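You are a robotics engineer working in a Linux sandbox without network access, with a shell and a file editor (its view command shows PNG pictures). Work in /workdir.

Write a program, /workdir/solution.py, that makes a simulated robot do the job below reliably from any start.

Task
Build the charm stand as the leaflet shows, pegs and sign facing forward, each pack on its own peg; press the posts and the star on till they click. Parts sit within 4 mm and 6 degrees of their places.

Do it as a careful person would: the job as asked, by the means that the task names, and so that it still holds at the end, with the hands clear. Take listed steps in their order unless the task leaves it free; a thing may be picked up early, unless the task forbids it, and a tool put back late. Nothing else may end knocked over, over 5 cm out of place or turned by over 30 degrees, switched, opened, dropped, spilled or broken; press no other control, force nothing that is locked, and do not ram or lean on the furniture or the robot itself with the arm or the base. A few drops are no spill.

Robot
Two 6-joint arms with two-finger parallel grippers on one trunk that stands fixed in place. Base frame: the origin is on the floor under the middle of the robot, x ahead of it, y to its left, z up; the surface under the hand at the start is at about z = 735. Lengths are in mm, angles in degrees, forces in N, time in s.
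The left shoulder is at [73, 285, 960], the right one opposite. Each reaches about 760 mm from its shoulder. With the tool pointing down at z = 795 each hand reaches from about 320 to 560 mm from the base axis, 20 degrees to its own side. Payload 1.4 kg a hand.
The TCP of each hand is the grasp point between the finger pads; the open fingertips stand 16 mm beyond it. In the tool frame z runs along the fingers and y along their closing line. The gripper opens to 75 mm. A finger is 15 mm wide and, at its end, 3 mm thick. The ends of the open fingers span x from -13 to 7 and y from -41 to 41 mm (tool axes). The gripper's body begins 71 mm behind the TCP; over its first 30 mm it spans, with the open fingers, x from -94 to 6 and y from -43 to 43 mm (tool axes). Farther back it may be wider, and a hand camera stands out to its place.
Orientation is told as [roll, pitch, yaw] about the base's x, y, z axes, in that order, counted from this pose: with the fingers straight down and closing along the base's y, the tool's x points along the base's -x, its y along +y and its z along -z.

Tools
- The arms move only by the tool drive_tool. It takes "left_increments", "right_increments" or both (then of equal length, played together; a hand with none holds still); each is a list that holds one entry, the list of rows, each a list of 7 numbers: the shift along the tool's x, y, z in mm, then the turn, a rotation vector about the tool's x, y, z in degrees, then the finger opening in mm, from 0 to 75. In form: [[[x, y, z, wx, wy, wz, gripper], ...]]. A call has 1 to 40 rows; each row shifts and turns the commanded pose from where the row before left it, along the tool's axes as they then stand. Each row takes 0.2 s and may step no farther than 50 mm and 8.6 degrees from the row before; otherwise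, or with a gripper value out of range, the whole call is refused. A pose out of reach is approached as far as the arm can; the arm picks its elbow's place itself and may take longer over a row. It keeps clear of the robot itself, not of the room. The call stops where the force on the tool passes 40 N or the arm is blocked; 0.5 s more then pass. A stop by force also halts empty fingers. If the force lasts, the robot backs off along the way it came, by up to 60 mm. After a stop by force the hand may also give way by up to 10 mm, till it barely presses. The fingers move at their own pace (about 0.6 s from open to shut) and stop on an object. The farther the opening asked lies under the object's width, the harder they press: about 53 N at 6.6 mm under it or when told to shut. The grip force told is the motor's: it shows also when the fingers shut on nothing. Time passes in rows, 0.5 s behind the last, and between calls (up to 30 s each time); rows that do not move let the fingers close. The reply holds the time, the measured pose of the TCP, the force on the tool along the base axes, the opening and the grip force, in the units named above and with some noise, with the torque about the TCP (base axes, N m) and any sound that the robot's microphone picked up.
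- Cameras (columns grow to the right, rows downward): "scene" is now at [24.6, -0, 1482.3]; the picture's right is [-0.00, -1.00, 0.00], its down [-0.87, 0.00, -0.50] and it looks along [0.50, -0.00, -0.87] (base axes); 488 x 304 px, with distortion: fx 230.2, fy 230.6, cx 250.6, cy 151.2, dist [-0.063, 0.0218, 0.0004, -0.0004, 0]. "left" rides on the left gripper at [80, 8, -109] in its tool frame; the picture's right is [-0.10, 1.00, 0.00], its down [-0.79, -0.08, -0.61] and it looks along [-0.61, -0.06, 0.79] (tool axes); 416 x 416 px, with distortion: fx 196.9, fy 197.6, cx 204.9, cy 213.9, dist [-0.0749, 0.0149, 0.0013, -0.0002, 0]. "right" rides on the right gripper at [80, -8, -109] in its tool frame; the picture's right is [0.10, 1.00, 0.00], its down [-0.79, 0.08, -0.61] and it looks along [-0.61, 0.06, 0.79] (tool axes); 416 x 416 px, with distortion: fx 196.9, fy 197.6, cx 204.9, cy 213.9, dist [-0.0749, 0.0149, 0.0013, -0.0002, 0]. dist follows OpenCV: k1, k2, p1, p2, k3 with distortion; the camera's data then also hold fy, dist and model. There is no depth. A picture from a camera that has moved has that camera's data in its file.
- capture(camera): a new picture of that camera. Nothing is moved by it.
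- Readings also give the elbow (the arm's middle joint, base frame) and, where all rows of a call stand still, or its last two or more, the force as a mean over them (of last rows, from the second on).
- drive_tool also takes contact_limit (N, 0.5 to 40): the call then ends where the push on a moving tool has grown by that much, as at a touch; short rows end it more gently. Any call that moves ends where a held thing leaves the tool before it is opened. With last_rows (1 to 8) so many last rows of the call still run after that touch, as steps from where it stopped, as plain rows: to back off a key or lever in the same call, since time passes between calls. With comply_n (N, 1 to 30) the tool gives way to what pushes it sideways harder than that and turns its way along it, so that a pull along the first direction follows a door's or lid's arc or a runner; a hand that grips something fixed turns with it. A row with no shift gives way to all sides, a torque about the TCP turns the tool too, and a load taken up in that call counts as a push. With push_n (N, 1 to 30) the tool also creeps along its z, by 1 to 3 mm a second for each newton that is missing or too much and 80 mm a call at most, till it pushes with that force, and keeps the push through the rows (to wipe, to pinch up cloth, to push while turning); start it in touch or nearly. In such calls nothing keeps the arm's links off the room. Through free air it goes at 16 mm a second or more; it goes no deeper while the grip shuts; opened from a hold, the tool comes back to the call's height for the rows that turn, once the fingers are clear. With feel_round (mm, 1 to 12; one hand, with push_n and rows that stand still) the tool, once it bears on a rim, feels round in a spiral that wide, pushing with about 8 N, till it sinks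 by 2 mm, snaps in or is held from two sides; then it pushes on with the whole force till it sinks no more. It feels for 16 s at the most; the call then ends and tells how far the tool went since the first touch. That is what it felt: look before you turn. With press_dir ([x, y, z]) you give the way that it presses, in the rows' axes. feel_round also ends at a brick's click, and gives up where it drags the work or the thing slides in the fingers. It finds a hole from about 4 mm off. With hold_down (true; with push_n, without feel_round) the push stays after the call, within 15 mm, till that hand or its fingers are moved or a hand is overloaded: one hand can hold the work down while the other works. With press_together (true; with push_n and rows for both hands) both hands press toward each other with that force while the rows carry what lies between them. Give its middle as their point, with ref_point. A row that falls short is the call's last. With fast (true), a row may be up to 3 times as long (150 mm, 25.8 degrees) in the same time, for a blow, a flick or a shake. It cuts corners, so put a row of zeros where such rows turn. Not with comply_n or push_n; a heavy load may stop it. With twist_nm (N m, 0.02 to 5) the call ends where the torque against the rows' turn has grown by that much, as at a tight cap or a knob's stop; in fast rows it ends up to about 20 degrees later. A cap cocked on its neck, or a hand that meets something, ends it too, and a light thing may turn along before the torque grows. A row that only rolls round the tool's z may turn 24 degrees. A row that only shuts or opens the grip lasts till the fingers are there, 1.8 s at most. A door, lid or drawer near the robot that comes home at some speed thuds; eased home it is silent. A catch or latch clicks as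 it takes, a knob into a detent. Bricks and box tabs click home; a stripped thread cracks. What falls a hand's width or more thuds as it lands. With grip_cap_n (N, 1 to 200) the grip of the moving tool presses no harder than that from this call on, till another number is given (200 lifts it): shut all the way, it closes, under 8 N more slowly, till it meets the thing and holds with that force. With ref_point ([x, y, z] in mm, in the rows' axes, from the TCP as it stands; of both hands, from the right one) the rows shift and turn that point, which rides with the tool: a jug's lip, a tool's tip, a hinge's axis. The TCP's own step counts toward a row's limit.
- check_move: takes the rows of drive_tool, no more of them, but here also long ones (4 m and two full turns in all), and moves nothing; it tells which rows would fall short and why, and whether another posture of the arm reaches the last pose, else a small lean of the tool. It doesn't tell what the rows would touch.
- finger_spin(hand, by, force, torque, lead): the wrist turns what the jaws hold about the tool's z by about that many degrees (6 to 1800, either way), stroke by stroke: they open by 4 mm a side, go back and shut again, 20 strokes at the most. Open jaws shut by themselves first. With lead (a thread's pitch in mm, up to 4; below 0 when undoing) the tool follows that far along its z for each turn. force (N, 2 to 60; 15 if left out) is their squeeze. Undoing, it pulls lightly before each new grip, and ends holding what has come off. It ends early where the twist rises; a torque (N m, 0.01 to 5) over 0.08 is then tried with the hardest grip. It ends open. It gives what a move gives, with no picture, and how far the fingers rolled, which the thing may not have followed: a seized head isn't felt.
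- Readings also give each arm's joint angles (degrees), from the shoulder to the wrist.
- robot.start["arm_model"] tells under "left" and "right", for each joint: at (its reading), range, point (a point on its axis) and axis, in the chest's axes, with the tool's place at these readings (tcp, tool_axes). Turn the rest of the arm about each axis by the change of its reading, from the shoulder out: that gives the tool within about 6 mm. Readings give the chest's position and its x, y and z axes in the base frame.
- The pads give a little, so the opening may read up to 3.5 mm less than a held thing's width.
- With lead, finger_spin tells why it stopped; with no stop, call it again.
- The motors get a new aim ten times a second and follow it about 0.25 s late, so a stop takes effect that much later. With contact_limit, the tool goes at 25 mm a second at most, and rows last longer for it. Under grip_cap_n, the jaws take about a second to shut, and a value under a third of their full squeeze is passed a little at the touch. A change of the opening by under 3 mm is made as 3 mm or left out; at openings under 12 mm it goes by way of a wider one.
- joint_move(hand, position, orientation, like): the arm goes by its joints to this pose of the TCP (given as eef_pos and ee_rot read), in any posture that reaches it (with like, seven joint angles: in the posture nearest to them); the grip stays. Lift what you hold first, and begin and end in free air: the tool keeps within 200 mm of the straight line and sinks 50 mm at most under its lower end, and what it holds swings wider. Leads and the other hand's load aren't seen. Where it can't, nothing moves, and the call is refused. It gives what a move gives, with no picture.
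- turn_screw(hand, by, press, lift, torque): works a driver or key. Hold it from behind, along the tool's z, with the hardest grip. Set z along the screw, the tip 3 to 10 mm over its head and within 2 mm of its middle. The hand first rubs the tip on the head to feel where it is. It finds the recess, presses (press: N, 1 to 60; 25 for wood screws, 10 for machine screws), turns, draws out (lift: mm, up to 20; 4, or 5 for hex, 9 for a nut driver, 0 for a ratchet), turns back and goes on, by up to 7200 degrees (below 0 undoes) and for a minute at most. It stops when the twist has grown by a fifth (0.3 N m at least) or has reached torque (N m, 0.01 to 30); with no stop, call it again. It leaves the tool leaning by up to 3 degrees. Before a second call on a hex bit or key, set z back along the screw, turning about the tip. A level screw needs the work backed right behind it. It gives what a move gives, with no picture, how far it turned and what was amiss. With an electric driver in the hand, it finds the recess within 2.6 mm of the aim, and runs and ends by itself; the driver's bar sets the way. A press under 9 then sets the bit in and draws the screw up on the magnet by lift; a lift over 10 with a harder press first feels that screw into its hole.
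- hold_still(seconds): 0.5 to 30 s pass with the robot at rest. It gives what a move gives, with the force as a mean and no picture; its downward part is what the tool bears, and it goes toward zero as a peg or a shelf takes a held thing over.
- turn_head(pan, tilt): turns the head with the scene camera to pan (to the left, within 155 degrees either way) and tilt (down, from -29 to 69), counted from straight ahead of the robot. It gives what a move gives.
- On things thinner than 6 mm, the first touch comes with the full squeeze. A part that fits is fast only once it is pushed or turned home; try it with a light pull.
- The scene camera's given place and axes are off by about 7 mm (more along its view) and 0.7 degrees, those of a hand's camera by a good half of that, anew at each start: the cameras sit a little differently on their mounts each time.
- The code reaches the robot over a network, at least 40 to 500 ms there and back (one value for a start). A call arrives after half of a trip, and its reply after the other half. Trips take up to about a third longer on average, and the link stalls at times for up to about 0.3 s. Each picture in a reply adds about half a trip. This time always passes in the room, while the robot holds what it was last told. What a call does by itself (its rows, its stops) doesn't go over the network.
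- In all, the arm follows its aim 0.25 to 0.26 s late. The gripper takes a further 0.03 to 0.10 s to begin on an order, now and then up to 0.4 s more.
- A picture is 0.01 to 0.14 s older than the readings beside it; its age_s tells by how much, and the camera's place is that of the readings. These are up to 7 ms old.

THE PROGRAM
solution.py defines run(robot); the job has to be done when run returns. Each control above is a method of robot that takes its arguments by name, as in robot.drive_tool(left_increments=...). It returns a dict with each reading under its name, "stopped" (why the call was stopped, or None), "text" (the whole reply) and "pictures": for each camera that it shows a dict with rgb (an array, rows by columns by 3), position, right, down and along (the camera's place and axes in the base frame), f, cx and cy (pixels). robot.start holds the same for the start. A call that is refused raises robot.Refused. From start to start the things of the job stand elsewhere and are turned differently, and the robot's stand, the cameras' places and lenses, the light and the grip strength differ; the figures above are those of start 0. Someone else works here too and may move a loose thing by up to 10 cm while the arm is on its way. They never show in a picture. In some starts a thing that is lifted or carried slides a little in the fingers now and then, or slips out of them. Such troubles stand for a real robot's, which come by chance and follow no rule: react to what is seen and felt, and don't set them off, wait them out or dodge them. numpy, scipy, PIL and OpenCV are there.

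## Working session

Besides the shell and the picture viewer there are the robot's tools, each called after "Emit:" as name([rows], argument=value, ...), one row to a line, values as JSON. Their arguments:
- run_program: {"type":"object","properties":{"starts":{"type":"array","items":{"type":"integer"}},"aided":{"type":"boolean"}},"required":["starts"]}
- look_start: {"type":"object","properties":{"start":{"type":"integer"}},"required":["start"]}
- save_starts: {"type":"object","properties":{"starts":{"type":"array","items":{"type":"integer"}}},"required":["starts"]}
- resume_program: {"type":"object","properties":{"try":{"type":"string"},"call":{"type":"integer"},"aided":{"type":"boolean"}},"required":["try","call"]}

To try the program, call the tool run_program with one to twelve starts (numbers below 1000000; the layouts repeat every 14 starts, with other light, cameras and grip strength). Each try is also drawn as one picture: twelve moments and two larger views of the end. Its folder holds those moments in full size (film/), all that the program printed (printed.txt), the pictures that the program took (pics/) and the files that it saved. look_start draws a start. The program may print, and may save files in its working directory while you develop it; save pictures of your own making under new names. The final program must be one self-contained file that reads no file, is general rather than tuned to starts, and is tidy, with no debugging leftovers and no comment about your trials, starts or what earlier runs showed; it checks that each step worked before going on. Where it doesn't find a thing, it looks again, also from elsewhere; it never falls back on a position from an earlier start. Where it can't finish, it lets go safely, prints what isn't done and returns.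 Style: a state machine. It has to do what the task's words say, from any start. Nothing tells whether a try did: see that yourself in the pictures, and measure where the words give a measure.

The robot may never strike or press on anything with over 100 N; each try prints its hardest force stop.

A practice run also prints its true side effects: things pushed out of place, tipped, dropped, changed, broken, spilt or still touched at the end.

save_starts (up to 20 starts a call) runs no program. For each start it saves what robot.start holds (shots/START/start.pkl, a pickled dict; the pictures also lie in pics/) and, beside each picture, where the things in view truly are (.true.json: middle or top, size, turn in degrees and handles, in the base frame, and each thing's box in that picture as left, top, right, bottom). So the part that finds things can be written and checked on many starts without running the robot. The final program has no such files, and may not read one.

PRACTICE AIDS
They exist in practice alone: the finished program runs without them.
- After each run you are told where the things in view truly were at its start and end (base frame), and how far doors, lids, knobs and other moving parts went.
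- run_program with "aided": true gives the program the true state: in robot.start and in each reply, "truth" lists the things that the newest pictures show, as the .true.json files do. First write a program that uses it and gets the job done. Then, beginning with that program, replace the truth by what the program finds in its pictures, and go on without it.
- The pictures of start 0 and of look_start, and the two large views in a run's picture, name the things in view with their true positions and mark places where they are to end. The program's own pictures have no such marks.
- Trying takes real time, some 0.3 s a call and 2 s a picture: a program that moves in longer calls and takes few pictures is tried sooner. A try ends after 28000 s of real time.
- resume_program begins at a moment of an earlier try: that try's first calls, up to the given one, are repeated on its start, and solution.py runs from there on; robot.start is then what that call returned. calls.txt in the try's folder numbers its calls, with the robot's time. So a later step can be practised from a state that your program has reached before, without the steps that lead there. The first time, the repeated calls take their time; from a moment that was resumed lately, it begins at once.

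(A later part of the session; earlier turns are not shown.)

```bash
cd /workdir && cat src/c_belief.py
```

```text
from b_vision import *  # dev


# ---------------------------------------------------------------- belief

# Standard deviations of what makes an arm's true pose differ from its readings.
ARM_DOUBTS = {'offset': [0.5, 0.7, 1.3, 3.5, 1.5, 2.5],             # joint zeros
              'wander': [0.05, 0.05, 0.07, 0.15, 0.15, 0.15],       # what changes from posture to posture
              'flex': [0.01, 0.06, 0.08, 0.3, 1.0, 0.01],           # degrees per N m
              'slack': [0.25],                                      # roll, by the side that the weight pulls to
              'base': [14, 4, 4, 0.4 * DEG, 0.8 * DEG, 0.01 * DEG],
              'mount': [2.2, 2.2, 5, 0.25 * DEG, 0.25 * DEG, 0.25 * DEG]}
USUAL_FLEX = np.array([0, 0.08, 0.05, 0.45, 0, 0])
SCENE_DOUBTS = [5, 5, 9, 0.5 * DEG, 0.5 * DEG, 0.5 * DEG]


class Part:
    """A part and what it rides on: None for the table, a hand's name, or the foot."""

    def __init__(self, kind, colour):
        self.kind, self.colour, self.body = kind, colour, BODIES[kind]
        self.carrier, self.local = None, None
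        self.fit = None
        self.misses = 0
        self.seat = None

    def __str__(self):
        return f'{self.colour} pack' if self.kind == 'pack' else self.kind

    @property
    def loose(self):
        return self.seat is None and self.carrier not in SIDES and self.kind not in ('foot', 'leaflet')


class Belief:
    """Kalman filter over the arms' errors, the cameras' mounts and the parts' poses."""

    def __init__(self, parts):
        self.parts = parts
        doubts = {(hand, name): values for hand in SIDES for name, values in ARM_DOUBTS.items()}
        doubts['scene'] = SCENE_DOUBTS
        doubts.update({part: [1.0] * 6 for part in parts})
        ends = np.cumsum([len(values) for values in doubts.values()])
        self.slot = {key: slice(end - len(values), end) for (key, values), end in zip(doubts.items(), ends)}
        self.state = np.zeros(ends[-1])
        self.covariance = np.diag(np.concatenate(list(doubts.values())) ** 2)
        self.joints, self.opening, self.mats = {}, {}, {}
        self.random = np.random.default_rng(0)

    def __getitem__(self, key):
        return self.state[self.slot[key]]

    def known(self):
        return [part for part in self.parts if part.local is not None]

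    def forget(self, part):
        part.carrier = part.local = part.seat = None

    def whole(self, part):
        """A part with all that is built on it: their list, and the body of the rigid ones among them."""
        riders = [rider for rider in self.known() if rider.carrier is part]
        rigid = [rider for rider in riders if rider.seat and rider.kind != 'pack']
        return [part] + rigid, joined([(part.body, np.eye(4))] + [(r.body, r.local) for r in rigid]) if rigid else part.body

    # -- arms

    def bend(self, hand, joints):
        """True joint angles less their readings, with the weight's torques."""
        weight = forward(hand, joints).weight
        bend = self[hand, 'offset'] + self[hand, 'wander'] + weight * (USUAL_FLEX + self[hand, 'flex'])
        bend[:, 5] += self[hand, 'slack'] * np.tanh(weight[:, 5] / 0.05)
        return bend, weight

    def base(self, hand):
        shoulder = pose((60, 300 * SIDES[hand], 960))
        return twisted(shoulder, self[hand, 'base']) @ inv(shoulder)

    def posture(self, hand, joints):
        """Where the arm truly is at these readings."""
        true, base = forward(hand, joints + self.bend(hand, joints)[0]), self.base(hand)
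        return Posture(base @ true.tool, place(base, true.points), true.axes @ base[:3, :3].T, true.weight)

    def joints_for(self, hand, tools, rough=False):
        """The readings at which the tool truly has these poses."""
        true = inverse(hand, inv(self.base(hand)) @ tools)
        joints = true - self.bend(hand, self.joints[hand] if rough else true)[0]
        return joints if rough else true - self.bend(hand, joints)[0]

    def read(self, hand, joints, opening):
        moved = np.linalg.norm(joints - self.joints.get(hand, joints))
        self.joints[hand], self.opening[hand] = joints, opening
        if moved > 0.3:
            self.let_wander(hand, np.exp(-moved / 20))

    def let_wander(self, hand, kept):
        slot = self.slot[hand, 'wander']
        self.state[slot] *= kept
        self.covariance[slot] *= kept
        self.covariance[:, slot] *= kept
        self.covariance[slot, slot] += np.diag(np.square(ARM_DOUBTS['wander'])) * (1 - kept ** 2)

    # -- poses, each with its twist in the world per unit of the state

    def tool_slope(self, hand):
        joints = self.joints[hand]
        tool, points, axes, weight = (value[0] for value in self.posture(hand, joints))
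        screws = np.c_[np.cross(points, axes), axes].T * DEG
        slope = np.zeros((6, len(self.state)))
        slope[:, self.slot[hand, 'offset']] = slope[:, self.slot[hand, 'wander']] = screws
        slope[:, self.slot[hand, 'flex']] = screws * weight
        slope[:, self.slot[hand, 'slack']] = screws[:, 5:] * np.tanh(weight[5] / 0.05)
        slope[:, self.slot[hand, 'base']] = adjoint(pose((60, 300 * SIDES[hand], 960)))
        return tool, slope

    def slope(self, thing):
        if thing is None:
            return np.eye(4), np.zeros((6, len(self.state)))
        if thing in SIDES:
            return self.tool_slope(thing)
        carrier, slope = self.slope(thing.carrier)
        slope[:, self.slot[thing]] = adjoint(carrier @ thing.local)
        return carrier @ thing.local, slope

    def camera_slope(self, picture):
        hand = picture.camera
        carrier, slope = self.slope(hand if hand in SIDES else None)
        key, mount = ((hand, 'mount'), CAMERA_MOUNTS[hand]) if hand in SIDES else ('scene', picture.given)
        camera = twisted(carrier @ mount, self[key])
        slope[:, self.slot[key]] = adjoint(camera)
        return camera, slope

    def where(self, thing):
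        if thing is None:
            return np.eye(4)
        if thing in SIDES:
            return self.posture(thing, self.joints[thing]).tool[0]
        return self.where(thing.carrier) @ thing.local

    def middle(self, part):
        return place(self.where(part), part.body.centre)

    def relation(self, reference, thing):
        """One frame seen from another, its slope (a twist in its own axes) and its covariance."""
        slope = adjoint(inv(thing[0])) @ (thing[1] - reference[1])
        return inv(reference[0]) @ thing[0], slope, slope @ self.covariance @ slope.T + spread(0.02, 0.005)

    # -- updates

    def shift(self, change):
        self.state += change
        for part in self.known():
            part.local = twisted(part.local, self[part])
            self[part][:] = 0

    def observe(self, slope, misfit, deviations):
        cross = self.covariance @ slope.T
        gain = cross @ np.linalg.inv(slope @ cross + np.diag(np.square(deviations)))
        self.covariance -= gain @ cross.T
        self.covariance = (self.covariance + self.covariance.T) / 2
        self.shift(gain @ misfit)

    def put(self, part, carrier, local, covariance):
        """Starts a part's pose afresh."""
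        slot = self.slot[part]
        part.carrier, part.local, part.misses = carrier, local, 0
        self.covariance[slot] = self.covariance[:, slot] = 0
        self.covariance[slot, slot] = covariance

    def loosen(self, part, covariance):
        self.covariance[self.slot[part], self.slot[part]] += covariance

    def hand_over(self, part, carrier):
        """Lets a part ride on something else from where it is."""
        part.local, slope, _ = self.relation(self.slope(carrier), self.slope(part))
        part.carrier = carrier
        slot = self.slot[part]
        self.covariance[slot] = slope @ self.covariance
        self.covariance[:, slot] = self.covariance @ slope.T

    def tie(self, part, reference, local, shift, turn, axes=np.eye(4)):
        """Tells the filter that a part lies at `local` on `reference`, with these deviations along `axes`."""
        now, slope, _ = self.relation(self.slope(reference), self.slope(part))
        rows = adjoint(inv(axes))
        self.observe(rows @ slope, rows @ twist_between(now, local), np.diag(spread(shift, turn)) ** 0.5)

    # -- pictures

    def arm_screens(self, hand, camera):
        """What an arm hides from a camera."""
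        true = self.posture(hand, self.joints[hand])
        own = np.linalg.norm(true.tool[0, :3, 3] - camera[:3, 3]) < 160
        planes = screens(gripper_body(hand, self.opening[hand]), inv(camera) @ true.tool[0], 1.2 if own else 12)
        if own:
            return planes[:8]
        links = Body()
        for a, b in zip(true.points[0, :4], true.points[0, 1:5]):
            z = unit(b - a)
            x = unit(np.cross(z, (0.1, 1, 0.1)))
            links.block(circle(60, 8), -45, np.linalg.norm(b - a) + 45, frame(x, np.cross(z, x), z, a))
        return np.r_[planes, np.array(links.pieces) @ camera]

    def prepare(self, data, camera_name):
        picture = Picture(data)
        picture.camera = camera_name
        camera = self.camera_slope(picture)[0]
        picture.arms = {hand: self.arm_screens(hand, camera) for hand in SIDES}
        if camera_name not in self.mats:
            grid = np.array(list(itertools.product(range(240, 620, 12), range(-480, 400, 12), [TABLE])))
            points = place(inv(camera), grid)
            points = points[picture.shows(points)]
            pixels = picture.project(points[~hidden(points, self.others(picture, []))]).astype(int)
            self.mats[camera_name] = np.median(picture.chroma[pixels[:, 1], pixels[:, 0]], 0)
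        picture.mat = self.mats[camera_name]
        return picture

    def others(self, picture, without, body=None, near=None):
        """All that may hide a body that is seen at `near`: the arms and the other parts."""
        camera = inv(self.camera_slope(picture)[0])
        planes = list(picture.arms.values())
        for other in self.known():
            seen = camera @ self.where(other)
            if other not in without and (body is None or self.in_line(seen, other.body, near, body)):
                planes.append(screens(other.body, seen, -0.15))
        return np.concatenate(planes)

    @staticmethod
    def in_line(seen, body, other_seen, other_body):
        a, b = place(seen, body.centre), place(other_seen, other_body.centre)
        width = sum(np.arcsin(min((r + 15) / np.linalg.norm(c), 1)) for r, c in ((body.radius, a), (other_body.radius, b)))
        return np.arccos(np.clip(unit(a) @ unit(b), -1, 1)) < width

    def absorb(self, relate, fit):
        """Takes in a fit that was made with the prior that `relate` gives."""
        _, slope, prior = relate()
        gain = self.covariance @ slope.T @ np.linalg.inv(prior)
        self.covariance -= gain @ (prior - fit.covariance) @ gain.T
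        self.covariance = (self.covariance + self.covariance.T) / 2
        for _ in range(2):
            self.shift(gain @ twist_between(relate()[0], fit.pose))

    def absorb_found(self, picture, part, fit):
        """Binds a part that `find` has found to the camera that saw it."""
        seen, slope, _ = self.relation(self.camera_slope(picture), self.slope(part))
        flat = adjoint(inv(pose(self.middle(part))) @ self.where(part))[:2]
        self.observe(flat @ slope, flat @ twist_between(seen, fit.pose), [1.5, 1.5])

    def fit_fingers(self, picture):
        """Finds how the camera sits on its hand, from the outline of the empty fingers."""
        hand = picture.camera

        def relate():
            return self.relation(self.camera_slope(picture), self.slope(hand))

        seen, _, prior = relate()
        fit = fit_body(picture, gripper_body(hand, self.opening[hand]), None, seen, prior, [], self.random)
        if fit is not None and fit.edges > 0.5:
            self.absorb(relate, fit)
            picture.arms[hand] = self.arm_screens(hand, self.camera_slope(picture)[0])
        return fit

    def track(self, picture, part, jump=None):
        """Follows a part in a picture. With `jump`, it may have moved by that much since it was last seen."""
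        def relate():
            return self.relation(self.camera_slope(picture), self.slope(part))

        seen, _, prior = relate()
        members, body = self.whole(part) if jump is not None else ([part], part.body)
        if not picture.shows(place(seen, body.rims[::5])).any():
            return None
        others = self.others(picture, members, body, seen)
        fit = fit_body(picture, body, part.colour, seen, prior, others, self.random)
        if jump is None and part.loose and fit is not None and fit.share > 0.5 and fit.edges < 0.72:
            jump = level_doubt(part, self.where(part), 5, 18)
        if jump is not None:
            wide = fit_body(picture, body, part.colour, seen, prior + jump, others, self.random)
            if convincing(wide):
                moved = twist_between(seen, wide.pose)
                odd = moved @ np.linalg.solve(prior + wide.covariance, moved) > 22
                if not convincing(fit) or (odd and wide.edges > fit.edges + 0.02):
                    note('   jump', part, moved[:3], moved[3:] / DEG, fit and fit.edges, wide.edges)  # dev
                    self.loosen(part, jump)
                    fit = wide
        if convincing(fit) and fit.share > 0.12:
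            self.absorb(relate, fit)
            part.misses = 0
            if len(members) > 1:
                self.loosen(part, level_doubt(part, self.where(part), 0.5, 0.2))
                self.track(picture, part)
        elif fit is not None and fit.share > 0.6:
            part.misses += 1
        return fit

    def track_all(self, picture, jumps):
        """Follows every part in view: the stand first, then the large and near ones."""
        eye = self.camera_slope(picture)[0][:3, 3]

        def prominence(part):
            size = part.body.radius / np.linalg.norm(self.middle(part) - eye)
            return part.kind == 'foot', part not in jumps, size

        for part in sorted(self.known(), key=prominence, reverse=True):
            part.fit = None if part.kind == 'leaflet' else self.track(picture, part, jumps.get(part))

    def find(self, picture, part, rests, inside):
        """Looks for a part wherever `inside` allows; returns the best fit and its pose in the world."""
        camera = self.camera_slope(picture)[0]
        members, body = self.whole(part)
        rest = [other for other in self.known() if part not in (other, other.carrier)]
        taken = np.zeros(picture.size[::-1], np.uint8)
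        for other in rest:
            for corners in other.body.corners:
                points = place(inv(camera) @ self.where(other), corners)
                if points[:, 2].min() > 10:
                    cv2.fillConvexPoly(taken, cv2.convexHull(np.int32(picture.project(points).round())), 1)

        def open_to_view(points):
            keep = inside(points)
            keep[keep] = ~hidden(place(inv(camera), points[keep]), np.concatenate(list(picture.arms.values())))
            return keep

        def worth(fit):
            return merit(fit) - (0.25 * (1 - fit.share) if fit else 0)

        best = None, None
        for rough in rough_places(picture, camera, body, part.colour, rests, taken > 0, open_to_view):
            if part.kind != 'leaflet' and any(overlap(body, rough, other.body, self.where(other)) > 6 for other in rest):
                continue
            seen = inv(camera) @ rough
            others = self.others(picture, set(self.parts) - set(rest), body, seen)
            fit = fit_body(picture, body, part.colour, seen, level_doubt(part, rough, 3, 6, 1.5), others, self.random)
            if fit is not None and fit.share > 0.35 and worth(fit) > worth(best[0]):
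                best = fit, level(part.body, camera @ fit.pose, rough)
        return best


def doubt_along(axes, shift, turn):
    """Covariance of a twist from its deviations along and about other axes."""
    return adjoint(axes) @ spread(shift, turn) @ adjoint(axes).T


def level_doubt(part, at, shift, turn, height=0.1):
    """Covariance of a twist of a part that slides and turns on the table."""
    return doubt_along(inv(at) @ pose(place(at, part.body.centre)), (shift, shift, height), (0.05, 0.05, turn))


def level(body, at, rest):
    """The pose `rest`, slid and turned on the table to agree with `at`."""
    centre, wanted = place(rest, body.centre), place(at, body.centre)
    return pose((*wanted[:2], centre[2]), yaw_of(at @ inv(rest)) * Z) @ pose(-centre) @ rest


def gap(body, poses, other, other_pose, beyond=40.0):
    """The least distance between a body, at any of its poses, and another body; `beyond` at the most."""
    relative = inv(other_pose) @ np.reshape(poses, (-1, 4, 4))
    relative = relative[other.distance(place(relative, body.centre)) < body.radius + beyond]
    least = beyond
    for a, b, poses in ((body, other, relative), (other, body, inv(relative))):
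        points = place(poses, a.rims).reshape(-1, 3)
        points = points[((points > b.rims.min(0) - least) & (points < b.rims.max(0) + least)).all(1)]
        if len(points):
            least = min(least, b.distance(points).min())
    return least


def overlap(body, at, other, other_pose):
    """How deep two bodies would stand in each other."""
    inner = other.distance(place(inv(other_pose) @ at, body.spots)).min()
    return -min(gap(body, at, other, other_pose, 0), inner)
```

```bash
cd /workdir && cat dev/notes_hook.py dev/replay.py dev/build.py dev/truth.py dev/hooks_off.py
```

```text
# ---- dev hooks
import sys as _sys, time as _time, pickle as _pickle, traceback as _tb
_N = {'calls': 0, 'log': [], 'out': None, 't0': 0, 'time': 0, 'truth': None}
np.set_printoptions(precision=1, suppress=True, linewidth=200)


class _Robot:
    def __init__(s, r):
        s._r = r; s.start = r.start; s.Refused = r.Refused

    def __getattr__(s, k):
        f = getattr(s._r, k)
        def g(**kw):
            o = f(**kw); _N['calls'] += 1; _N['time'] = o.get('time', _N['time']); _N['truth'] = o.get('truth'); _N['last'] = o
            return o
        return g


def _fmt(a):
    if type(a).__name__ == 'Access':
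        t = a.at @ a.grip.tool
        r = Rotation.from_matrix(t[:3, :3] @ FINGERS_DOWN[:3, :3].T).as_euler('xyz', degrees=True)
        return '<%s w%g at%s pitch%d yaw%d open%d back%s c%.1f>' % (a.hand, a.grip.width, t[:3, 3].round(), -r[1], r[2], a.opening, a.back.round(), a.cost)
    if isinstance(a, np.ndarray) and a.shape == (4, 4):
        return '%s/%.0f' % (a[:3, 3], yaw_of(a))
    if isinstance(a, (float, np.floating)):
        return '%.2f' % a
    if type(a) is tuple:
        return '(' + ' '.join(map(_fmt, a)) + ')'
    if type(a).__name__ == 'Seat':
        return '%s%d@%d' % (a.kind, a.tier, a.y)
    return str(a)


def note(*a):
    if _N['out']:
        print('%d %.0f' % (_N['calls'], _N['time']), *map(_fmt, a), file=_N['out'], flush=True)


def start_notes(robot):
    _N.update(calls=0, log=[], out=open('out.txt', 'w'), t0=_time.time(), c0=_time.process_time())
    return _Robot(robot)


def end_notes():
    note('real', _time.time() - _N['t0'], 'cpu', _time.process_time() - _N['c0'])
    if _sys.exc_info()[0]: note(_tb.format_exc())
    _pickle.dump(_N['log'], open('log.pkl', 'wb'))


def note_drive(arm, reply, rows, options):
    extra = {k: v for k, v in reply.items() if not k.startswith(('left', 'right', 'chest', 'head')) and k not in ('text', 'time', 'truth', 'pictures') and v}
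    if extra: note('   reply', extra)
    _N['log'].append(dict(kind='drive', call=_N['calls'], hand=arm.hand, aim=arm.aim, joints=arm.joints, rows=rows, options=options, reply={k: v for k, v in reply.items() if k != 'truth'}))


def note_creep(ahead, aside, turn, arm):
    note('   creep', ahead, aside, turn, arm.bearing)


def _snap(job):
    b = job.belief
    return dict(state=b.state.copy(), cov=b.covariance.copy(), joints=dict(b.joints), opening=dict(b.opening), mats=dict(b.mats),
                parts=[(p.kind, p.colour, b.parts.index(p.carrier) if isinstance(p.carrier, Part) else p.carrier, p.local, p.misses, p.seat and tuple(p.seat)) for p in b.parts])


def note_before(job, picture, jumps):
    _N['before'] = _snap(job); _N['jumps'] = {job.parts.index(p): j for p, j in jumps.items()}


def note_picture(job, picture):
    b = job.belief; after = _snap(job); after['cov'] = None
    data = dict(_N['last']['pictures'][picture.camera]); data['rgb'] = cv2.imencode('.png', data['rgb'])[1]
    _N['log'].append(dict(kind='pic', call=_N['calls'], camera=picture.camera, data=data, before=_N['before'], jumps=_N['jumps'], after=after, truth=_N['truth'],
                          fits=[p.fit and (p.fit.edges, p.fit.colour, p.fit.share) for p in b.parts]))
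    note('  pic', picture.camera, ' '.join('%s%s:%d/%d/%d' % ('*' * (job.parts.index(p) in _N['jumps']), str(p)[:4].strip(), p.fit.edges * 100, p.fit.colour * 100, p.fit.share * 100) + '!' * (not convincing(p.fit))
                                          for p in b.known() if p.fit and (job.parts.index(p) in _N['jumps'] or p.kind == 'foot' or not convincing(p.fit) and p.fit.share > .3)))
"""python3 dev/replay.py run "[calls]" scale ncols [crop] [raw] -> tmp/a.png"""
import sys,glob,pickle,importlib;sys.path[:0]=['/workdir/src','/workdir/dev']
import hooks_off
from f_job import *
np.set_printoptions(precision=2,suppress=True,linewidth=200)
def rundir(n): return sorted(glob.glob('/workdir/runs/%03d_start%s'%(int(str(n).split(':')[0]),(str(n)+':*').split(':')[1])))[0]
def load(n): return pickle.load(open(rundir(n)+'/log.pkl','rb'))
def restore(s):
    parts=[Part(k,c) for k,c,*_ in s['parts']];B=Belief(parts);B.state=s['state'].copy()
    if s['cov'] is not None: B.covariance=s['cov'].copy()
    B.joints=dict(s['joints']);B.opening=dict(s['opening']);B.mats=dict(s['mats'])
    for p,(k,c,car,loc,m,*se) in zip(parts,s['parts']): p.seat=se and se[0] and Seat(*se[0]) or None;p.carrier=parts[car] if isinstance(car,int) else car;p.local=loc;p.misses=m
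    return B
def data(e):
    d=dict(e['data']);d['rgb']=cv2.imdecode(d['rgb'],1);return d
def draw(B,pic,rgb,k=3,raw=False):
    im=cv2.resize(np.ascontiguousarray(rgb[:,:,::-1]),None,fx=k,fy=k,interpolation=cv2.INTER_CUBIC);cam=B.camera_slope(pic)[0]
    for p in [] if raw else B.known():
        seen=inv(cam)@B.where(p);m=visible_marks(pic,p.body,seen,B.others(pic,[p],p.body,seen),6/k)
        for u in pic.project(place(seen,m.points)):
            x,y=np.round((u+.5)*k-.5).astype(int);d=1+(k>1.6);im[y:y+d,x:x+d]=(0,0,255) if p.kind!='pack' else (0,255,0)
    return im
def sheet(ims,nc):
    h=max(i.shape[0] for i in ims);w=max(i.shape[1] for i in ims)
    ims=[cv2.copyMakeBorder(i,0,h-i.shape[0],0,w-i.shape[1],0) for i in ims]
    while len(ims)%nc: ims.append(ims[0]*0)
    cv2.imwrite('/workdir/tmp/a.png',np.vstack([np.hstack(ims[i:i+nc]) for i in range(0,len(ims),nc)]))
if __name__=='__main__':
    L={e['call']:e for e in load(sys.argv[1]) if e['kind']=='pic'};k=float(sys.argv[3]);ims=[]
    crop=eval(sys.argv[5]) if len(sys.argv)>5 else (0,130,416,416)
    for c in eval(sys.argv[2]):
        if c not in L: continue
        e=L[c];B=restore(e['after']);d=data(e);im=draw(B,B.prepare(d,e['camera']),d['rgb'],k,'raw' in sys.argv)
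        if e['camera']!='scene': im=im[::-1,::-1]
        l,t,r,b=(np.array(crop if e['camera']!='scene' or len(sys.argv)>5 else (36,0,452,286))*k).astype(int);im=np.ascontiguousarray(im[t:b,l:r])
        cv2.putText(im,str(c),(4,18),0,.7,(0,255,255),2);ims.append(im)
    sheet(ims,int(sys.argv[4]))
"""python3 dev/build.py [final] [extra.py]"""
import sys,glob,re
final='final' in sys.argv
out=[]
for f in sorted(glob.glob('/workdir/src/[a-z]_*.py')):
    dedent=None
    for l in open(f).read().split('\n'):
        if re.match(r'from [a-z]_\w+ import \*',l): continue
        if final and l.rstrip().endswith('# dev'):
            if l.strip().startswith('try:'): dedent=True
            if l.strip().startswith('finally:'): dedent=None
            continue
        out.append(l[4:] if final and dedent else l)
s=re.sub(r'\n{4,}','\n\n\n','\n'.join(out)).rstrip()+'\n'
if not final:
    s+=open('/workdir/dev/notes_hook.py').read()
    for a in sys.argv[1:]: s+='\n'+open(a).read()
open('/workdir/solution.py','w').write(s);compile(s,'solution.py','exec');print(len(s.split('\n')),'lines')
"""python3 dev/truth.py run name -> changes of the true pose of things with that name"""
import sys;sys.path.insert(0,'/workdir/dev')
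from replay import *
L=load(sys.argv[1]);last=None
for e in L:
    if e['kind']=='pic' and e['truth']:
        t=[(x['centre'],x['yaw'],x['tilt']) for x in e['truth'] if sys.argv[2] in x['name']]
        if t and t!=last: print(e['call'],t);last=t
import builtins
for n in 'note note_drive note_creep note_before note_picture'.split(): setattr(builtins,n,lambda *a,**k:None)
```

```bash
cd /workdir && ls runs | tail -20; for d in runs/01[1-3]*; do echo == $d; grep -B3 "pop" $d/out.txt | grep -v "creep" | cut -c1-150 | head -24; done
```

```text
011_start12
012_start12
013_start0
013_start12
013_start5
013_start7
014_start0
014_start1
014_start2
014_start3
014_start4
014_start5
015_start0
015_start1
016_start0
016_start3
017_start0
017_start3
018_start0
018_start3
== runs/011_start12
622 1086 thread -8 [-3.2 -1.3  1.7]
624 1089 thread 0 [-6.9 -2.2  4.8]
625 1089   pic right foot:51/83/32 rail:39/31/52! red:36/52/99! yell:32/39/98! blue:38/15/98! *pink:93/99/67 purp:24/0/92! gree:34/0/88! post:6/61/34!
627 1093    reply {'heard': 'pop'}
== runs/012_start12
== runs/013_start0
423 733 lower [ 0.1 -0.9 33.   0.6 -0.9 33.3] 0.00
424 736 lower [-1.5 -0.4 29.2 -1.3 -0.4 29.1] 4.00
425 737 lower [-1.4 -1.5 26.7 -2.5 -1.5 28.5] 7.50
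426 738    reply {'heard': 'pop'}
== runs/013_start12
== runs/013_start5
588 860 lower [-0.1 -1.2 16.9  0.4 -1.2 17.3] 0.70
589 861 lower [-0.1 -1.1 12.9  0.4 -1.1 12.8] 0.40
590 862 lower [ 0.8 -1.2 11.7  1.4 -1.2 11.6] 4.70
591 863    reply {'heard': 'pop'}
591 863 lower [ 3.1 -1.3 11.4  4.1 -1.3 11.9] 5.80
592 864    reply {'heard': 'pop'}
--
631 922 lower [-0.7  1.6  8.8] 1.80
632 922 lower [-1.1  2.7  8.3] 3.80
633 924 lower [-0.9  3.1  7.5] 6.90
634 924    reply {'heard': 'pop'}
== runs/013_start7grep: runs/012_start12/out.txt: No such file or directory
```

```bash
cd /workdir && cat tmp/x6.py; cat tmp/t4.py
```

```text
def run(robot):
    k=round(float(robot.start['pictures']['scene']['f'])*10)
    robot=start_notes(robot);job=Job(robot);out=[]
    for hand, arm in job.arms.items():
        arm.follow(inverse(hand, line(forward(hand, arm.joints).tool[0], PARKED[hand], 40)));arm.anchor()
    cases=[('right',(460,-102,985),22,0),('left',(464,-62,920),37,-90),('right',(510,-50,980),37,90),('right',(464,-138,860),29,90)]
    for h,p,pitch,yaw in cases[k%2*2:k%2*2+2]:
        arm=job.arms[h];T0=pose(p,yaw*Z)@pose(turn=-pitch*Y)@FINGERS_DOWN
        def jm(q):
            T=forward(h,q).tool[0];arm.aim,arm.command=q,T
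            a=Rotation.from_matrix(T[:3,:3]@FINGERS_DOWN[:3,:3].T).as_euler('xyz',degrees=True)
            r=robot.joint_move(hand=h,position=T[:3,3].tolist(),orientation=a.tolist(),like=np.insert(q,2,0).tolist());arm.read(r)
            return r
        arm.follow(inverse(h,pose(30*Z)@T0));arm.follow(inverse(h,T0),14)
        for j,step,n in ((0,.04,10),(2,.07,12),(1,.07,12)):
            r=jm(arm.joints);note(r['text'])
            for s in (1,-1):
                for i in range(n):
                    jm(arm.aim+np.eye(6)[j]*step*s);out.append((h,p,j,arm.aim,arm.joints))
        arm.follow(inverse(h,pose(30*Z)@T0));arm.follow(inverse(h,PARKED[h]))
    _pickle.dump(out,open('x.pkl','wb'))
"""offline planner test on the true layouts"""
import sys;sys.path[:0]=['/workdir/src','/workdir/dev']
import hooks_off
from f_job import *
import pickle,time,vis0,kin,json
np.set_printoptions(precision=0,suppress=True,linewidth=170)
def layout(s):
    seen={}
    for k in range(s,34,14):
        for c in ['scene','left','right']:
            for t in json.load(open(f'/workdir/shots/{k}/pics/000_{c}.true.json'))['things']: seen[t['name'],tuple(t['centre'])]=t
    out=[]
    for o in vis0.truth_objs([seen[k] for k in sorted(seen)]):
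        if not any(np.linalg.norm(o[1][:3,3]-p[1][:3,3])<5 for p in out): out.append(o)
    return out
def desc(a):
    t=a.at@a.grip.tool;r=kin.to_rpy(t[:3,:3]);return '%s w%d p%d y%d c%.1f'%(a.hand[0],a.grip.width,-r[1],r[2],a.cost)
class R:
    def __init__(s,k): s.start=pickle.load(open(f'/workdir/shots/{k}/start.pkl','rb'))
def mkjob(s):
    J=Job(R(s));B=J.belief
    for h in SIDES: B.read(h,inverse(h,PARKED[h])[0],75)
    for k,M,n in layout(s):
        p=[p for p in J.parts if p.local is None and p.kind==k and (k!='pack' or p.colour in n)]
        if p: B.put(p[0],None,M,np.eye(6))
    return J
def play(J,verbose=True,routes=True):
    B=J.belief;out=[]
    while J.plan()==J.reach:
        p,seat,take,leave=J.move;h=take.hand
        try:
            if routes:
                B.read(other_hand(h),inverse(other_hand(h),PARKED[other_hand(h)])[0],75)
                J.planner.route(h,pose(take.back)@take.at@take.grip.tool,take.opening)
                t=pose(J.spot_of(p).way)@take.at@take.grip.tool;B.read(h,B.joints_for(h,t)[0],take.grip.width);B.put(p,h,inv(take.grip.tool),np.eye(6))
                J.planner.route(h,J.tool_for(J.way(p.kind) if seat else LIFT),take.grip.width)
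                B.read(h,B.joints_for(h,pose(leave.back)@leave.at@take.grip.tool)[0],leave.opening)
        except Setback as e:
            out.append('NOROUTE %s %s %s %s>%s'%(p,p.carrier,seat and describe(seat),desc(take),desc(leave)))
            if 'dbg' in sys.argv: pickle.dump((B.joints,),open('tmp/nr.pkl','wb'));raise
        if seat:
            B.put(p,J.foot,seat_on_foot(seat),np.eye(6));p.seat=seat
            if verbose or take.cost+leave.cost>5: out.append('%s %s>%s'%(str(p).split()[0],desc(take),desc(leave).split()[-1]))
        else:
            out.append('RELAY %s@%d %s>%s %d c%.1f'%(p,len(J.built),desc(take),leave.at[:2,3],yaw_of(leave.at),leave.cost));B.put(p,None,leave.at,np.eye(6));J.within_reach.add(p)
    return out
if __name__=='__main__':
  for s in eval(sys.argv[1]):
    J=mkjob(s);t0=time.time()
    if J.foot.local is None: print(s,'no foot');continue
    out=play(J,'v' in sys.argv)
    print(s,'%.0fs'%(time.time()-t0),'built',len(J.built),'missing',[str(p) for p in J.missing()],' | '.join(out),flush=True)
```

```bash
cd /workdir && cat src/b_vision.py
```

```text
from a_base import *  # dev


# ---------------------------------------------------------------- pictures

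# Each colour is a stretch in (log red/green, log blue/green), counted from the mat's colour.
COLOURS = {'mat': [(0.03, -0.04), (-0.08, 0.1)], 'white': [(0.11, -0.14), (0.15, -0.19)],
           'wood': [(0.23, -0.33), (0.42, -0.66)], 'gold': [(0.24, -0.48), (0.36, -1.0)],
           'yellow': [(0.28, -0.65), (0.42, -2.0)], 'red': [(0.85, 0.02), (1.9, 0.2)],
           'pink': [(0.32, -0.03), (0.75, 0.08)], 'purple': [(0.22, 0.2), (0.55, 0.65)],
           'blue': [(-0.24, 0.26), (-0.9, 0.65)], 'teal': [(-0.25, -0.13), (-1.0, -0.14)],
           'green': [(-0.14, -0.33), (-0.7, -0.8)]}
DIRECTIONS = 12

Marks = namedtuple('Marks', 'points along edge weight spots share')
Fit = namedtuple('Fit', 'pose covariance edges colour share')


class Picture:
    """One camera picture, with its lens and the maps that models are scored on."""

    def __init__(self, data):
        self.focal = np.array([data['f'], data.get('fy', data['f'])])
        self.middle = np.array([data['cx'], data['cy']])
        self.lens = np.array(data['dist'], float)
        u, _, v = np.linalg.svd(np.array([data['right'], data['down'], data['along']]).T)
        self.given = frame(*(u @ v).T, data['position'])
        rgb = np.asarray(data['rgb'], np.float32)
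        self.size = np.array(rgb.shape[1::-1])
        self.light = 255 * (rgb / 255) ** 2.2
        self.log = np.log(rgb + 10)
        self.chroma = cv2.GaussianBlur(self.log[..., [0, 2]] - self.log[..., [1]], (0, 0), 0.6)
        self.mat = None
        self.maps = {}

    def project(self, points):
        depth = np.maximum(points[..., 2], 1e-3)
        x, y = points[..., 0] / depth, points[..., 1] / depth
        r2 = np.minimum(x * x + y * y, 4)
        k1, k2, p1, p2, k3 = self.lens
        gain = 1 + r2 * (k1 + r2 * (k2 + r2 * k3))
        return np.stack([x * gain + 2 * p1 * x * y + p2 * (r2 + 2 * x * x),
                         y * gain + p1 * (r2 + 2 * y * y) + 2 * p2 * x * y], -1) * self.focal + self.middle

    def on_plane(self, camera, pixels, z):
        """Where the pixels' rays meet the level plane at that height; far away if they don't."""
        flat = (np.asarray(pixels, float) - self.middle) / self.focal
        rays = at_height(cv2.undistortPoints(flat[:, None], np.eye(3), self.lens)[:, 0], 1) @ camera[:3, :3].T
        return camera[:3, 3] + rays * (abs(camera[2, 3] - z) / np.maximum(-rays[:, 2], 1e-3))[:, None]

    def shows(self, points):
        pixels = self.project(points)
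        return (points[:, 2] > 20) & (pixels > 4).all(1) & (pixels < self.size - 5).all(1)

    def lookup(self, layers, pixels, layer=0, outside=0.25):
        at = np.round(pixels).astype(int)
        inside = (at >= 0).all(-1) & (at < self.size).all(-1)
        at = np.clip(at, 0, self.size - 1)
        return np.where(inside, layers[layer, at[..., 1], at[..., 0]], outside)

    def edge_maps(self, blur):
        """For each direction, how clearly an edge lies across it (0 to 1)."""
        if 'edges' not in self.maps:
            grey = self.log.mean(2, keepdims=True)
            smooth = cv2.GaussianBlur(0.6 * grey + 1.6 * (self.log - grey), (0, 0), 0.7)
            dx, dy = cv2.Sobel(smooth, -1, 1, 0) / 8, cv2.Sobel(smooth, -1, 0, 1) / 8
            xx, xy, yy = (dx * dx).sum(2), (dx * dy).sum(2), (dy * dy).sum(2)
            self.maps['edges'] = []
            for angle in np.arange(DIRECTIONS, dtype=np.float32) * np.float32(np.pi / DIRECTIONS):
                c, s = np.cos(angle), np.sin(angle)
                power = np.maximum(xx * c * c + 2 * xy * c * s + yy * s * s, 0)
                power *= (power / (xx + yy + 1e-9)) ** 6
                self.maps['edges'].append(power / (power + 0.035 ** 2))
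        if blur not in self.maps:
            layers = np.array([cv2.GaussianBlur(layer, (0, 0), blur) for layer in self.maps['edges']])
            self.maps[blur] = np.minimum(layers * (1 + blur ** 2 / 2) ** 0.5, 1)
        return self.maps[blur]

    def colour_map(self, colour, blur=0.5):
        """How well each pixel agrees with a colour, against the colour that suits it best (0 to 1)."""
        if 'misfits' not in self.maps:
            chroma, misfits = self.chroma - self.mat.astype(np.float32), {}
            for name, ends in COLOURS.items():
                a, b = np.float32(ends)
                t = np.clip((chroma - a) @ (b - a) / ((b - a) @ (b - a)), 0, 1)
                misfits[name] = np.linalg.norm(chroma - a - t[..., None] * (b - a), axis=2)
            least = np.min(list(misfits.values()), 0)
            self.maps['misfits'] = {name: misfit - least for name, misfit in misfits.items()}
        if (colour, blur) not in self.maps:
            agreement = np.exp(-(self.maps['misfits'][colour] / 0.09) ** 2)
            self.maps[colour, blur] = cv2.GaussianBlur(agreement, (0, 0), blur)[None]
        return self.maps[colour, blur]

    def nearest_edges(self, pixels, normals, reach):
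        """Offset along each normal to the edge found there, and that edge's contrast."""
        steps = np.arange(-reach - 1, reach + 1.01, 0.5)
        profile = 0
        for aside in (-1, 0, 1):
            at = (pixels + aside * normals[:, ::-1] * (-1, 1))[:, None] + normals[:, None] * steps[:, None]
            profile = profile + cv2.remap(self.light, np.float32(at), None, cv2.INTER_CUBIC,
                                          borderMode=cv2.BORDER_REPLICATE) / 3
        slope = np.linalg.norm(profile[:, 3:] - profile[:, :-3], axis=2) / 1.5
        slope = slope / np.sqrt(np.maximum(profile.mean((1, 2)), 8) / 60)[:, None]
        steps = (steps[3:] + steps[:-3])[1:-1] / 2
        before, here, after = slope[:, :-2], slope[:, 1:-1], slope[:, 2:]
        merit = ((here >= before) & (here > after)) * np.minimum(here, 15) * np.exp(-0.5 * (steps / (0.6 * reach)) ** 2)
        best = np.arange(len(pixels)), merit.argmax(1)
        a, b, c = before[best], here[best], after[best]
        found = merit[best] > 0
        return found * (steps[best[1]] + 0.25 * (a - c) / np.minimum(a - 2 * b + c, -1e-6)), found * b


def screens(body, seen_from, grow=0.0):
    """A body's pieces as planes in a camera's frame, for telling what they hide."""
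    planes = body.pieces @ inv(seen_from)
    planes[..., 3] -= grow
    return planes


def hidden(points, planes):
    if not len(planes) or not len(points):
        return np.zeros(len(points), bool)
    rate = np.tensordot(points, planes[..., :3], (1, 2))
    crossing = -planes[..., 3] / np.where(abs(rate) < 1e-9, 1e-9, rate)
    enter = np.where(rate < 0, crossing, 0).max(2)
    leave = np.where(rate >= 0, crossing, 1).min(2)
    return (np.maximum(enter, 0) < np.minimum(leave, 1)).any(1)


def visible_marks(picture, body, seen, others, step):
    """Points on the body's edges, `step` pixels apart, and its spots, as far as the camera sees them."""
    a, b, normal, other_normal, rounded = np.split(body.edges, [3, 6, 9, 12], 1)
    view = inv(seen)[:3, 3] - (a + b) / 2
    facing, other_facing = (normal * view).sum(1), (other_normal * view).sum(1)
    outline = facing * other_facing < 0
    shown = np.where(rounded[:, 0] > 0, outline, np.maximum(facing, other_facing) > 0)
    length = np.linalg.norm(picture.project(place(seen, a)) - picture.project(place(seen, b)), axis=1)
    counts = np.clip(np.round(length / step), 1, 80).astype(int) * shown
    edge = np.repeat(np.arange(len(counts)), counts)
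    fraction = (np.arange(len(edge)) - np.repeat(np.cumsum(counts) - counts, counts) + 0.5) / counts[edge]
    points = a[edge] + (b - a)[edge] * fraction[:, None]
    own = ~hidden(place(seen, points), screens(body, seen, -0.15))
    points, edge = points[own], edge[own]
    weight = np.where(outline[edge], 1.0, 0.4) * np.minimum(length / np.maximum(counts, 1) / step, 1)[edge]
    spots = body.spots.reshape(-1, 3)
    every = place(seen, np.r_[points, spots])
    clear = picture.shows(every)
    clear[clear] = ~hidden(every[clear], others)
    clear, clear_spots = clear[:len(points)], clear[len(points):]
    return Marks(points[clear], unit(b - a)[edge[clear]], edge[clear], weight[clear], spots[clear_spots],
                 weight[clear].sum() / max(weight.sum(), 1e-6))


def pixel_motion(picture, seen, points):
    """Pixels of points on a body, and how they change with a twist of that body."""
    pixels = picture.project(place(seen, points))
    shift = np.stack([picture.project(place(seen, points + 0.01 * axis)) - pixels for axis in np.eye(3)], -1) / 0.01
    return pixels, np.concatenate([shift, np.cross(points[:, None], shift)], -1)


def edge_normals(picture, seen, marks):
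    along = picture.project(place(seen, marks.points + 0.1 * marks.along)) - picture.project(place(seen, marks.points))
    return unit(along)[:, ::-1] * (1, -1)


def agreement(picture, colour, marks, normals, pixels, blur):
    """Edge and colour scores for sets of pixels, which hold the edge points first and then the spots."""
    count = len(marks.points)
    direction = np.round(np.arctan2(normals[:, 1], normals[:, 0]) / np.pi * DIRECTIONS).astype(int) % DIRECTIONS
    edges = picture.lookup(picture.edge_maps(blur), pixels[..., :count, :], direction) @ marks.weight / marks.weight.sum()
    if not len(marks.spots):
        return edges, np.full_like(edges, 0.5)
    return edges, picture.lookup(picture.colour_map(colour, blur), pixels[..., count:, :]).mean(-1)


def search_pose(picture, colour, marks, seen, covariance, random):
    """The best twist of the body within its uncertainty, by shrinking clouds of samples."""
    pixels, motion = pixel_motion(picture, seen, np.r_[marks.points, marks.spots])
    root = np.linalg.cholesky(covariance)
    motion = motion @ root
    doubt = np.linalg.norm(motion, axis=(1, 2)).mean()
    if doubt < 0.8:
        return np.zeros(6)
    normals = edge_normals(picture, seen, marks)
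    cloud = random.normal(size=(int(np.clip(300 * doubt, 400, 4000)), 6))
    for blur in [b for b in (4.0, 4.0, 2.5, 2.5, 1.5, 1.5, 0.7, 0.7) if b < max(doubt / 1.5, 1.6)]:
        edges, hue = agreement(picture, colour, marks, normals, pixels + np.tensordot(cloud, motion, (1, 2)), blur)
        best = cloud[np.argsort(0.003 * (cloud ** 2).sum(1) - edges - 0.4 * hue)[:30]]
        cloud = np.r_[best, np.repeat(best, 16, 0) + random.normal(size=(480, 6)) * min(0.8 * blur / doubt, 0.5)]
    return root @ best[0]


def fit_body(picture, body, colour, seen, covariance, others, random):
    """Fits a body to a picture from its expected pose in the camera's frame; None if too little shows."""
    size = picture.focal[0] * body.radius / np.linalg.norm(place(seen, body.centre))
    marks = visible_marks(picture, body, seen, others, np.clip(size / 12, 2, 8))
    if marks.weight.sum() < 6:
        return None
    twist = search_pose(picture, colour, marks, seen, covariance, random)
    prior = np.linalg.inv(covariance)
    for reach in (3, 2, 1.5, 1.5):
        fitted = twisted(seen, twist)
        marks = visible_marks(picture, body, fitted, others, 2)
        if marks.weight.sum() < 6:
            return None
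        pixels, motion = pixel_motion(picture, fitted, marks.points)
        normals = edge_normals(picture, fitted, marks)
        offsets, contrast = picture.nearest_edges(pixels, normals, reach)
        slope = np.einsum('ni,nij->nj', normals, motion)
        shared_error = 0.15 ** 2 + 0.2 ** 2 * (slope[:, :3] ** 2).sum(1)
        change = np.zeros(6)
        for _ in range(4):
            misfit = (offsets - slope @ change) / (reach / 4)
            weight = marks.weight ** 0.5 * contrast ** 2 / (contrast ** 2 + 36) / (1 + misfit ** 2) ** 2 / 0.4 ** 2
            if reach < 2:
                weight /= 1 + shared_error * np.bincount(marks.edge, weight)[marks.edge]
            information = prior + slope.T @ (slope * weight[:, None])
            change = np.linalg.solve(information, slope.T @ (weight * offsets) - prior @ twist)
        twist = twist_between(seen, twisted(fitted, change))
    fitted = twisted(seen, twist)
    pixels = picture.project(place(fitted, np.r_[marks.points, marks.spots]))
    return Fit(fitted, np.linalg.inv(information), *agreement(picture, colour, marks, normals, pixels, 0.7), marks.share)


def merit(fit):
    return -1.0 if fit is None else fit.edges + 0.4 * fit.colour


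def convincing(fit):
    return fit is not None and fit.edges > 0.3 and fit.colour > 0.3 and merit(fit) > 0.6


def rough_places(picture, camera, body, colour, rests, taken, inside):
    """Likely poses of a body that rests on the table in one of the given ways, best first."""
    rows, columns = np.nonzero((picture.colour_map(colour, 1.0)[0] > 0.45) & ~taken)
    if not len(rows):
        return []
    free = np.float32(~taken)[None]
    found = []
    for rest, yaws in rests:
        middle = place(rest, body.spots.mean(0))
        cell = np.clip(body.radius / 20, 3, 10)
        seeds = picture.on_plane(camera, np.c_[columns, rows], TABLE + middle[2])
        seeds = np.unique(np.round(seeds[inside(seeds), :2] / cell), axis=0) * cell
        tiles = np.unique(seeds // 150, axis=0, return_inverse=True)[1].ravel()
        for tile, yaw in itertools.product(np.unique(tiles), yaws):
            spots = at_height(seeds[tiles == tile], TABLE)
            centre = spots.mean(0)
            turned = pose(centre, yaw * Z) @ pose(-middle * (1, 1, 0)) @ rest
            seen = inv(camera) @ turned
            size = picture.focal[0] * body.radius / np.linalg.norm(seen[:3, 3])
            marks = visible_marks(picture, body, seen, [], max(size / 6, 2.5))
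            if marks.weight.sum() < 4:
                continue
            points = place(seen, np.r_[marks.points, marks.spots]) + ((spots - centre) @ camera[:3, :3])[:, None]
            pixels = picture.project(points)
            edges, hue = agreement(picture, colour, marks, edge_normals(picture, seen, marks), pixels, 1.5)
            score = edges + 0.6 * hue - 0.25 * (1 - picture.lookup(free, pixels).mean(-1))
            found += [(score[i], pose(spots[i] - centre) @ turned) for i in np.argsort(-score)[:3]]
    found.sort(key=lambda entry: -entry[0])
    chosen = []
    for _, candidate in found[:150]:
        near = [apart(candidate, other) for other in chosen]
        if not any(d < 6 and a < 20 for d, a in near) and sum(d < 15 for d, _ in near) < 4:
            chosen.append(candidate)
            if len(chosen) == 10:
                break
    return chosen
```

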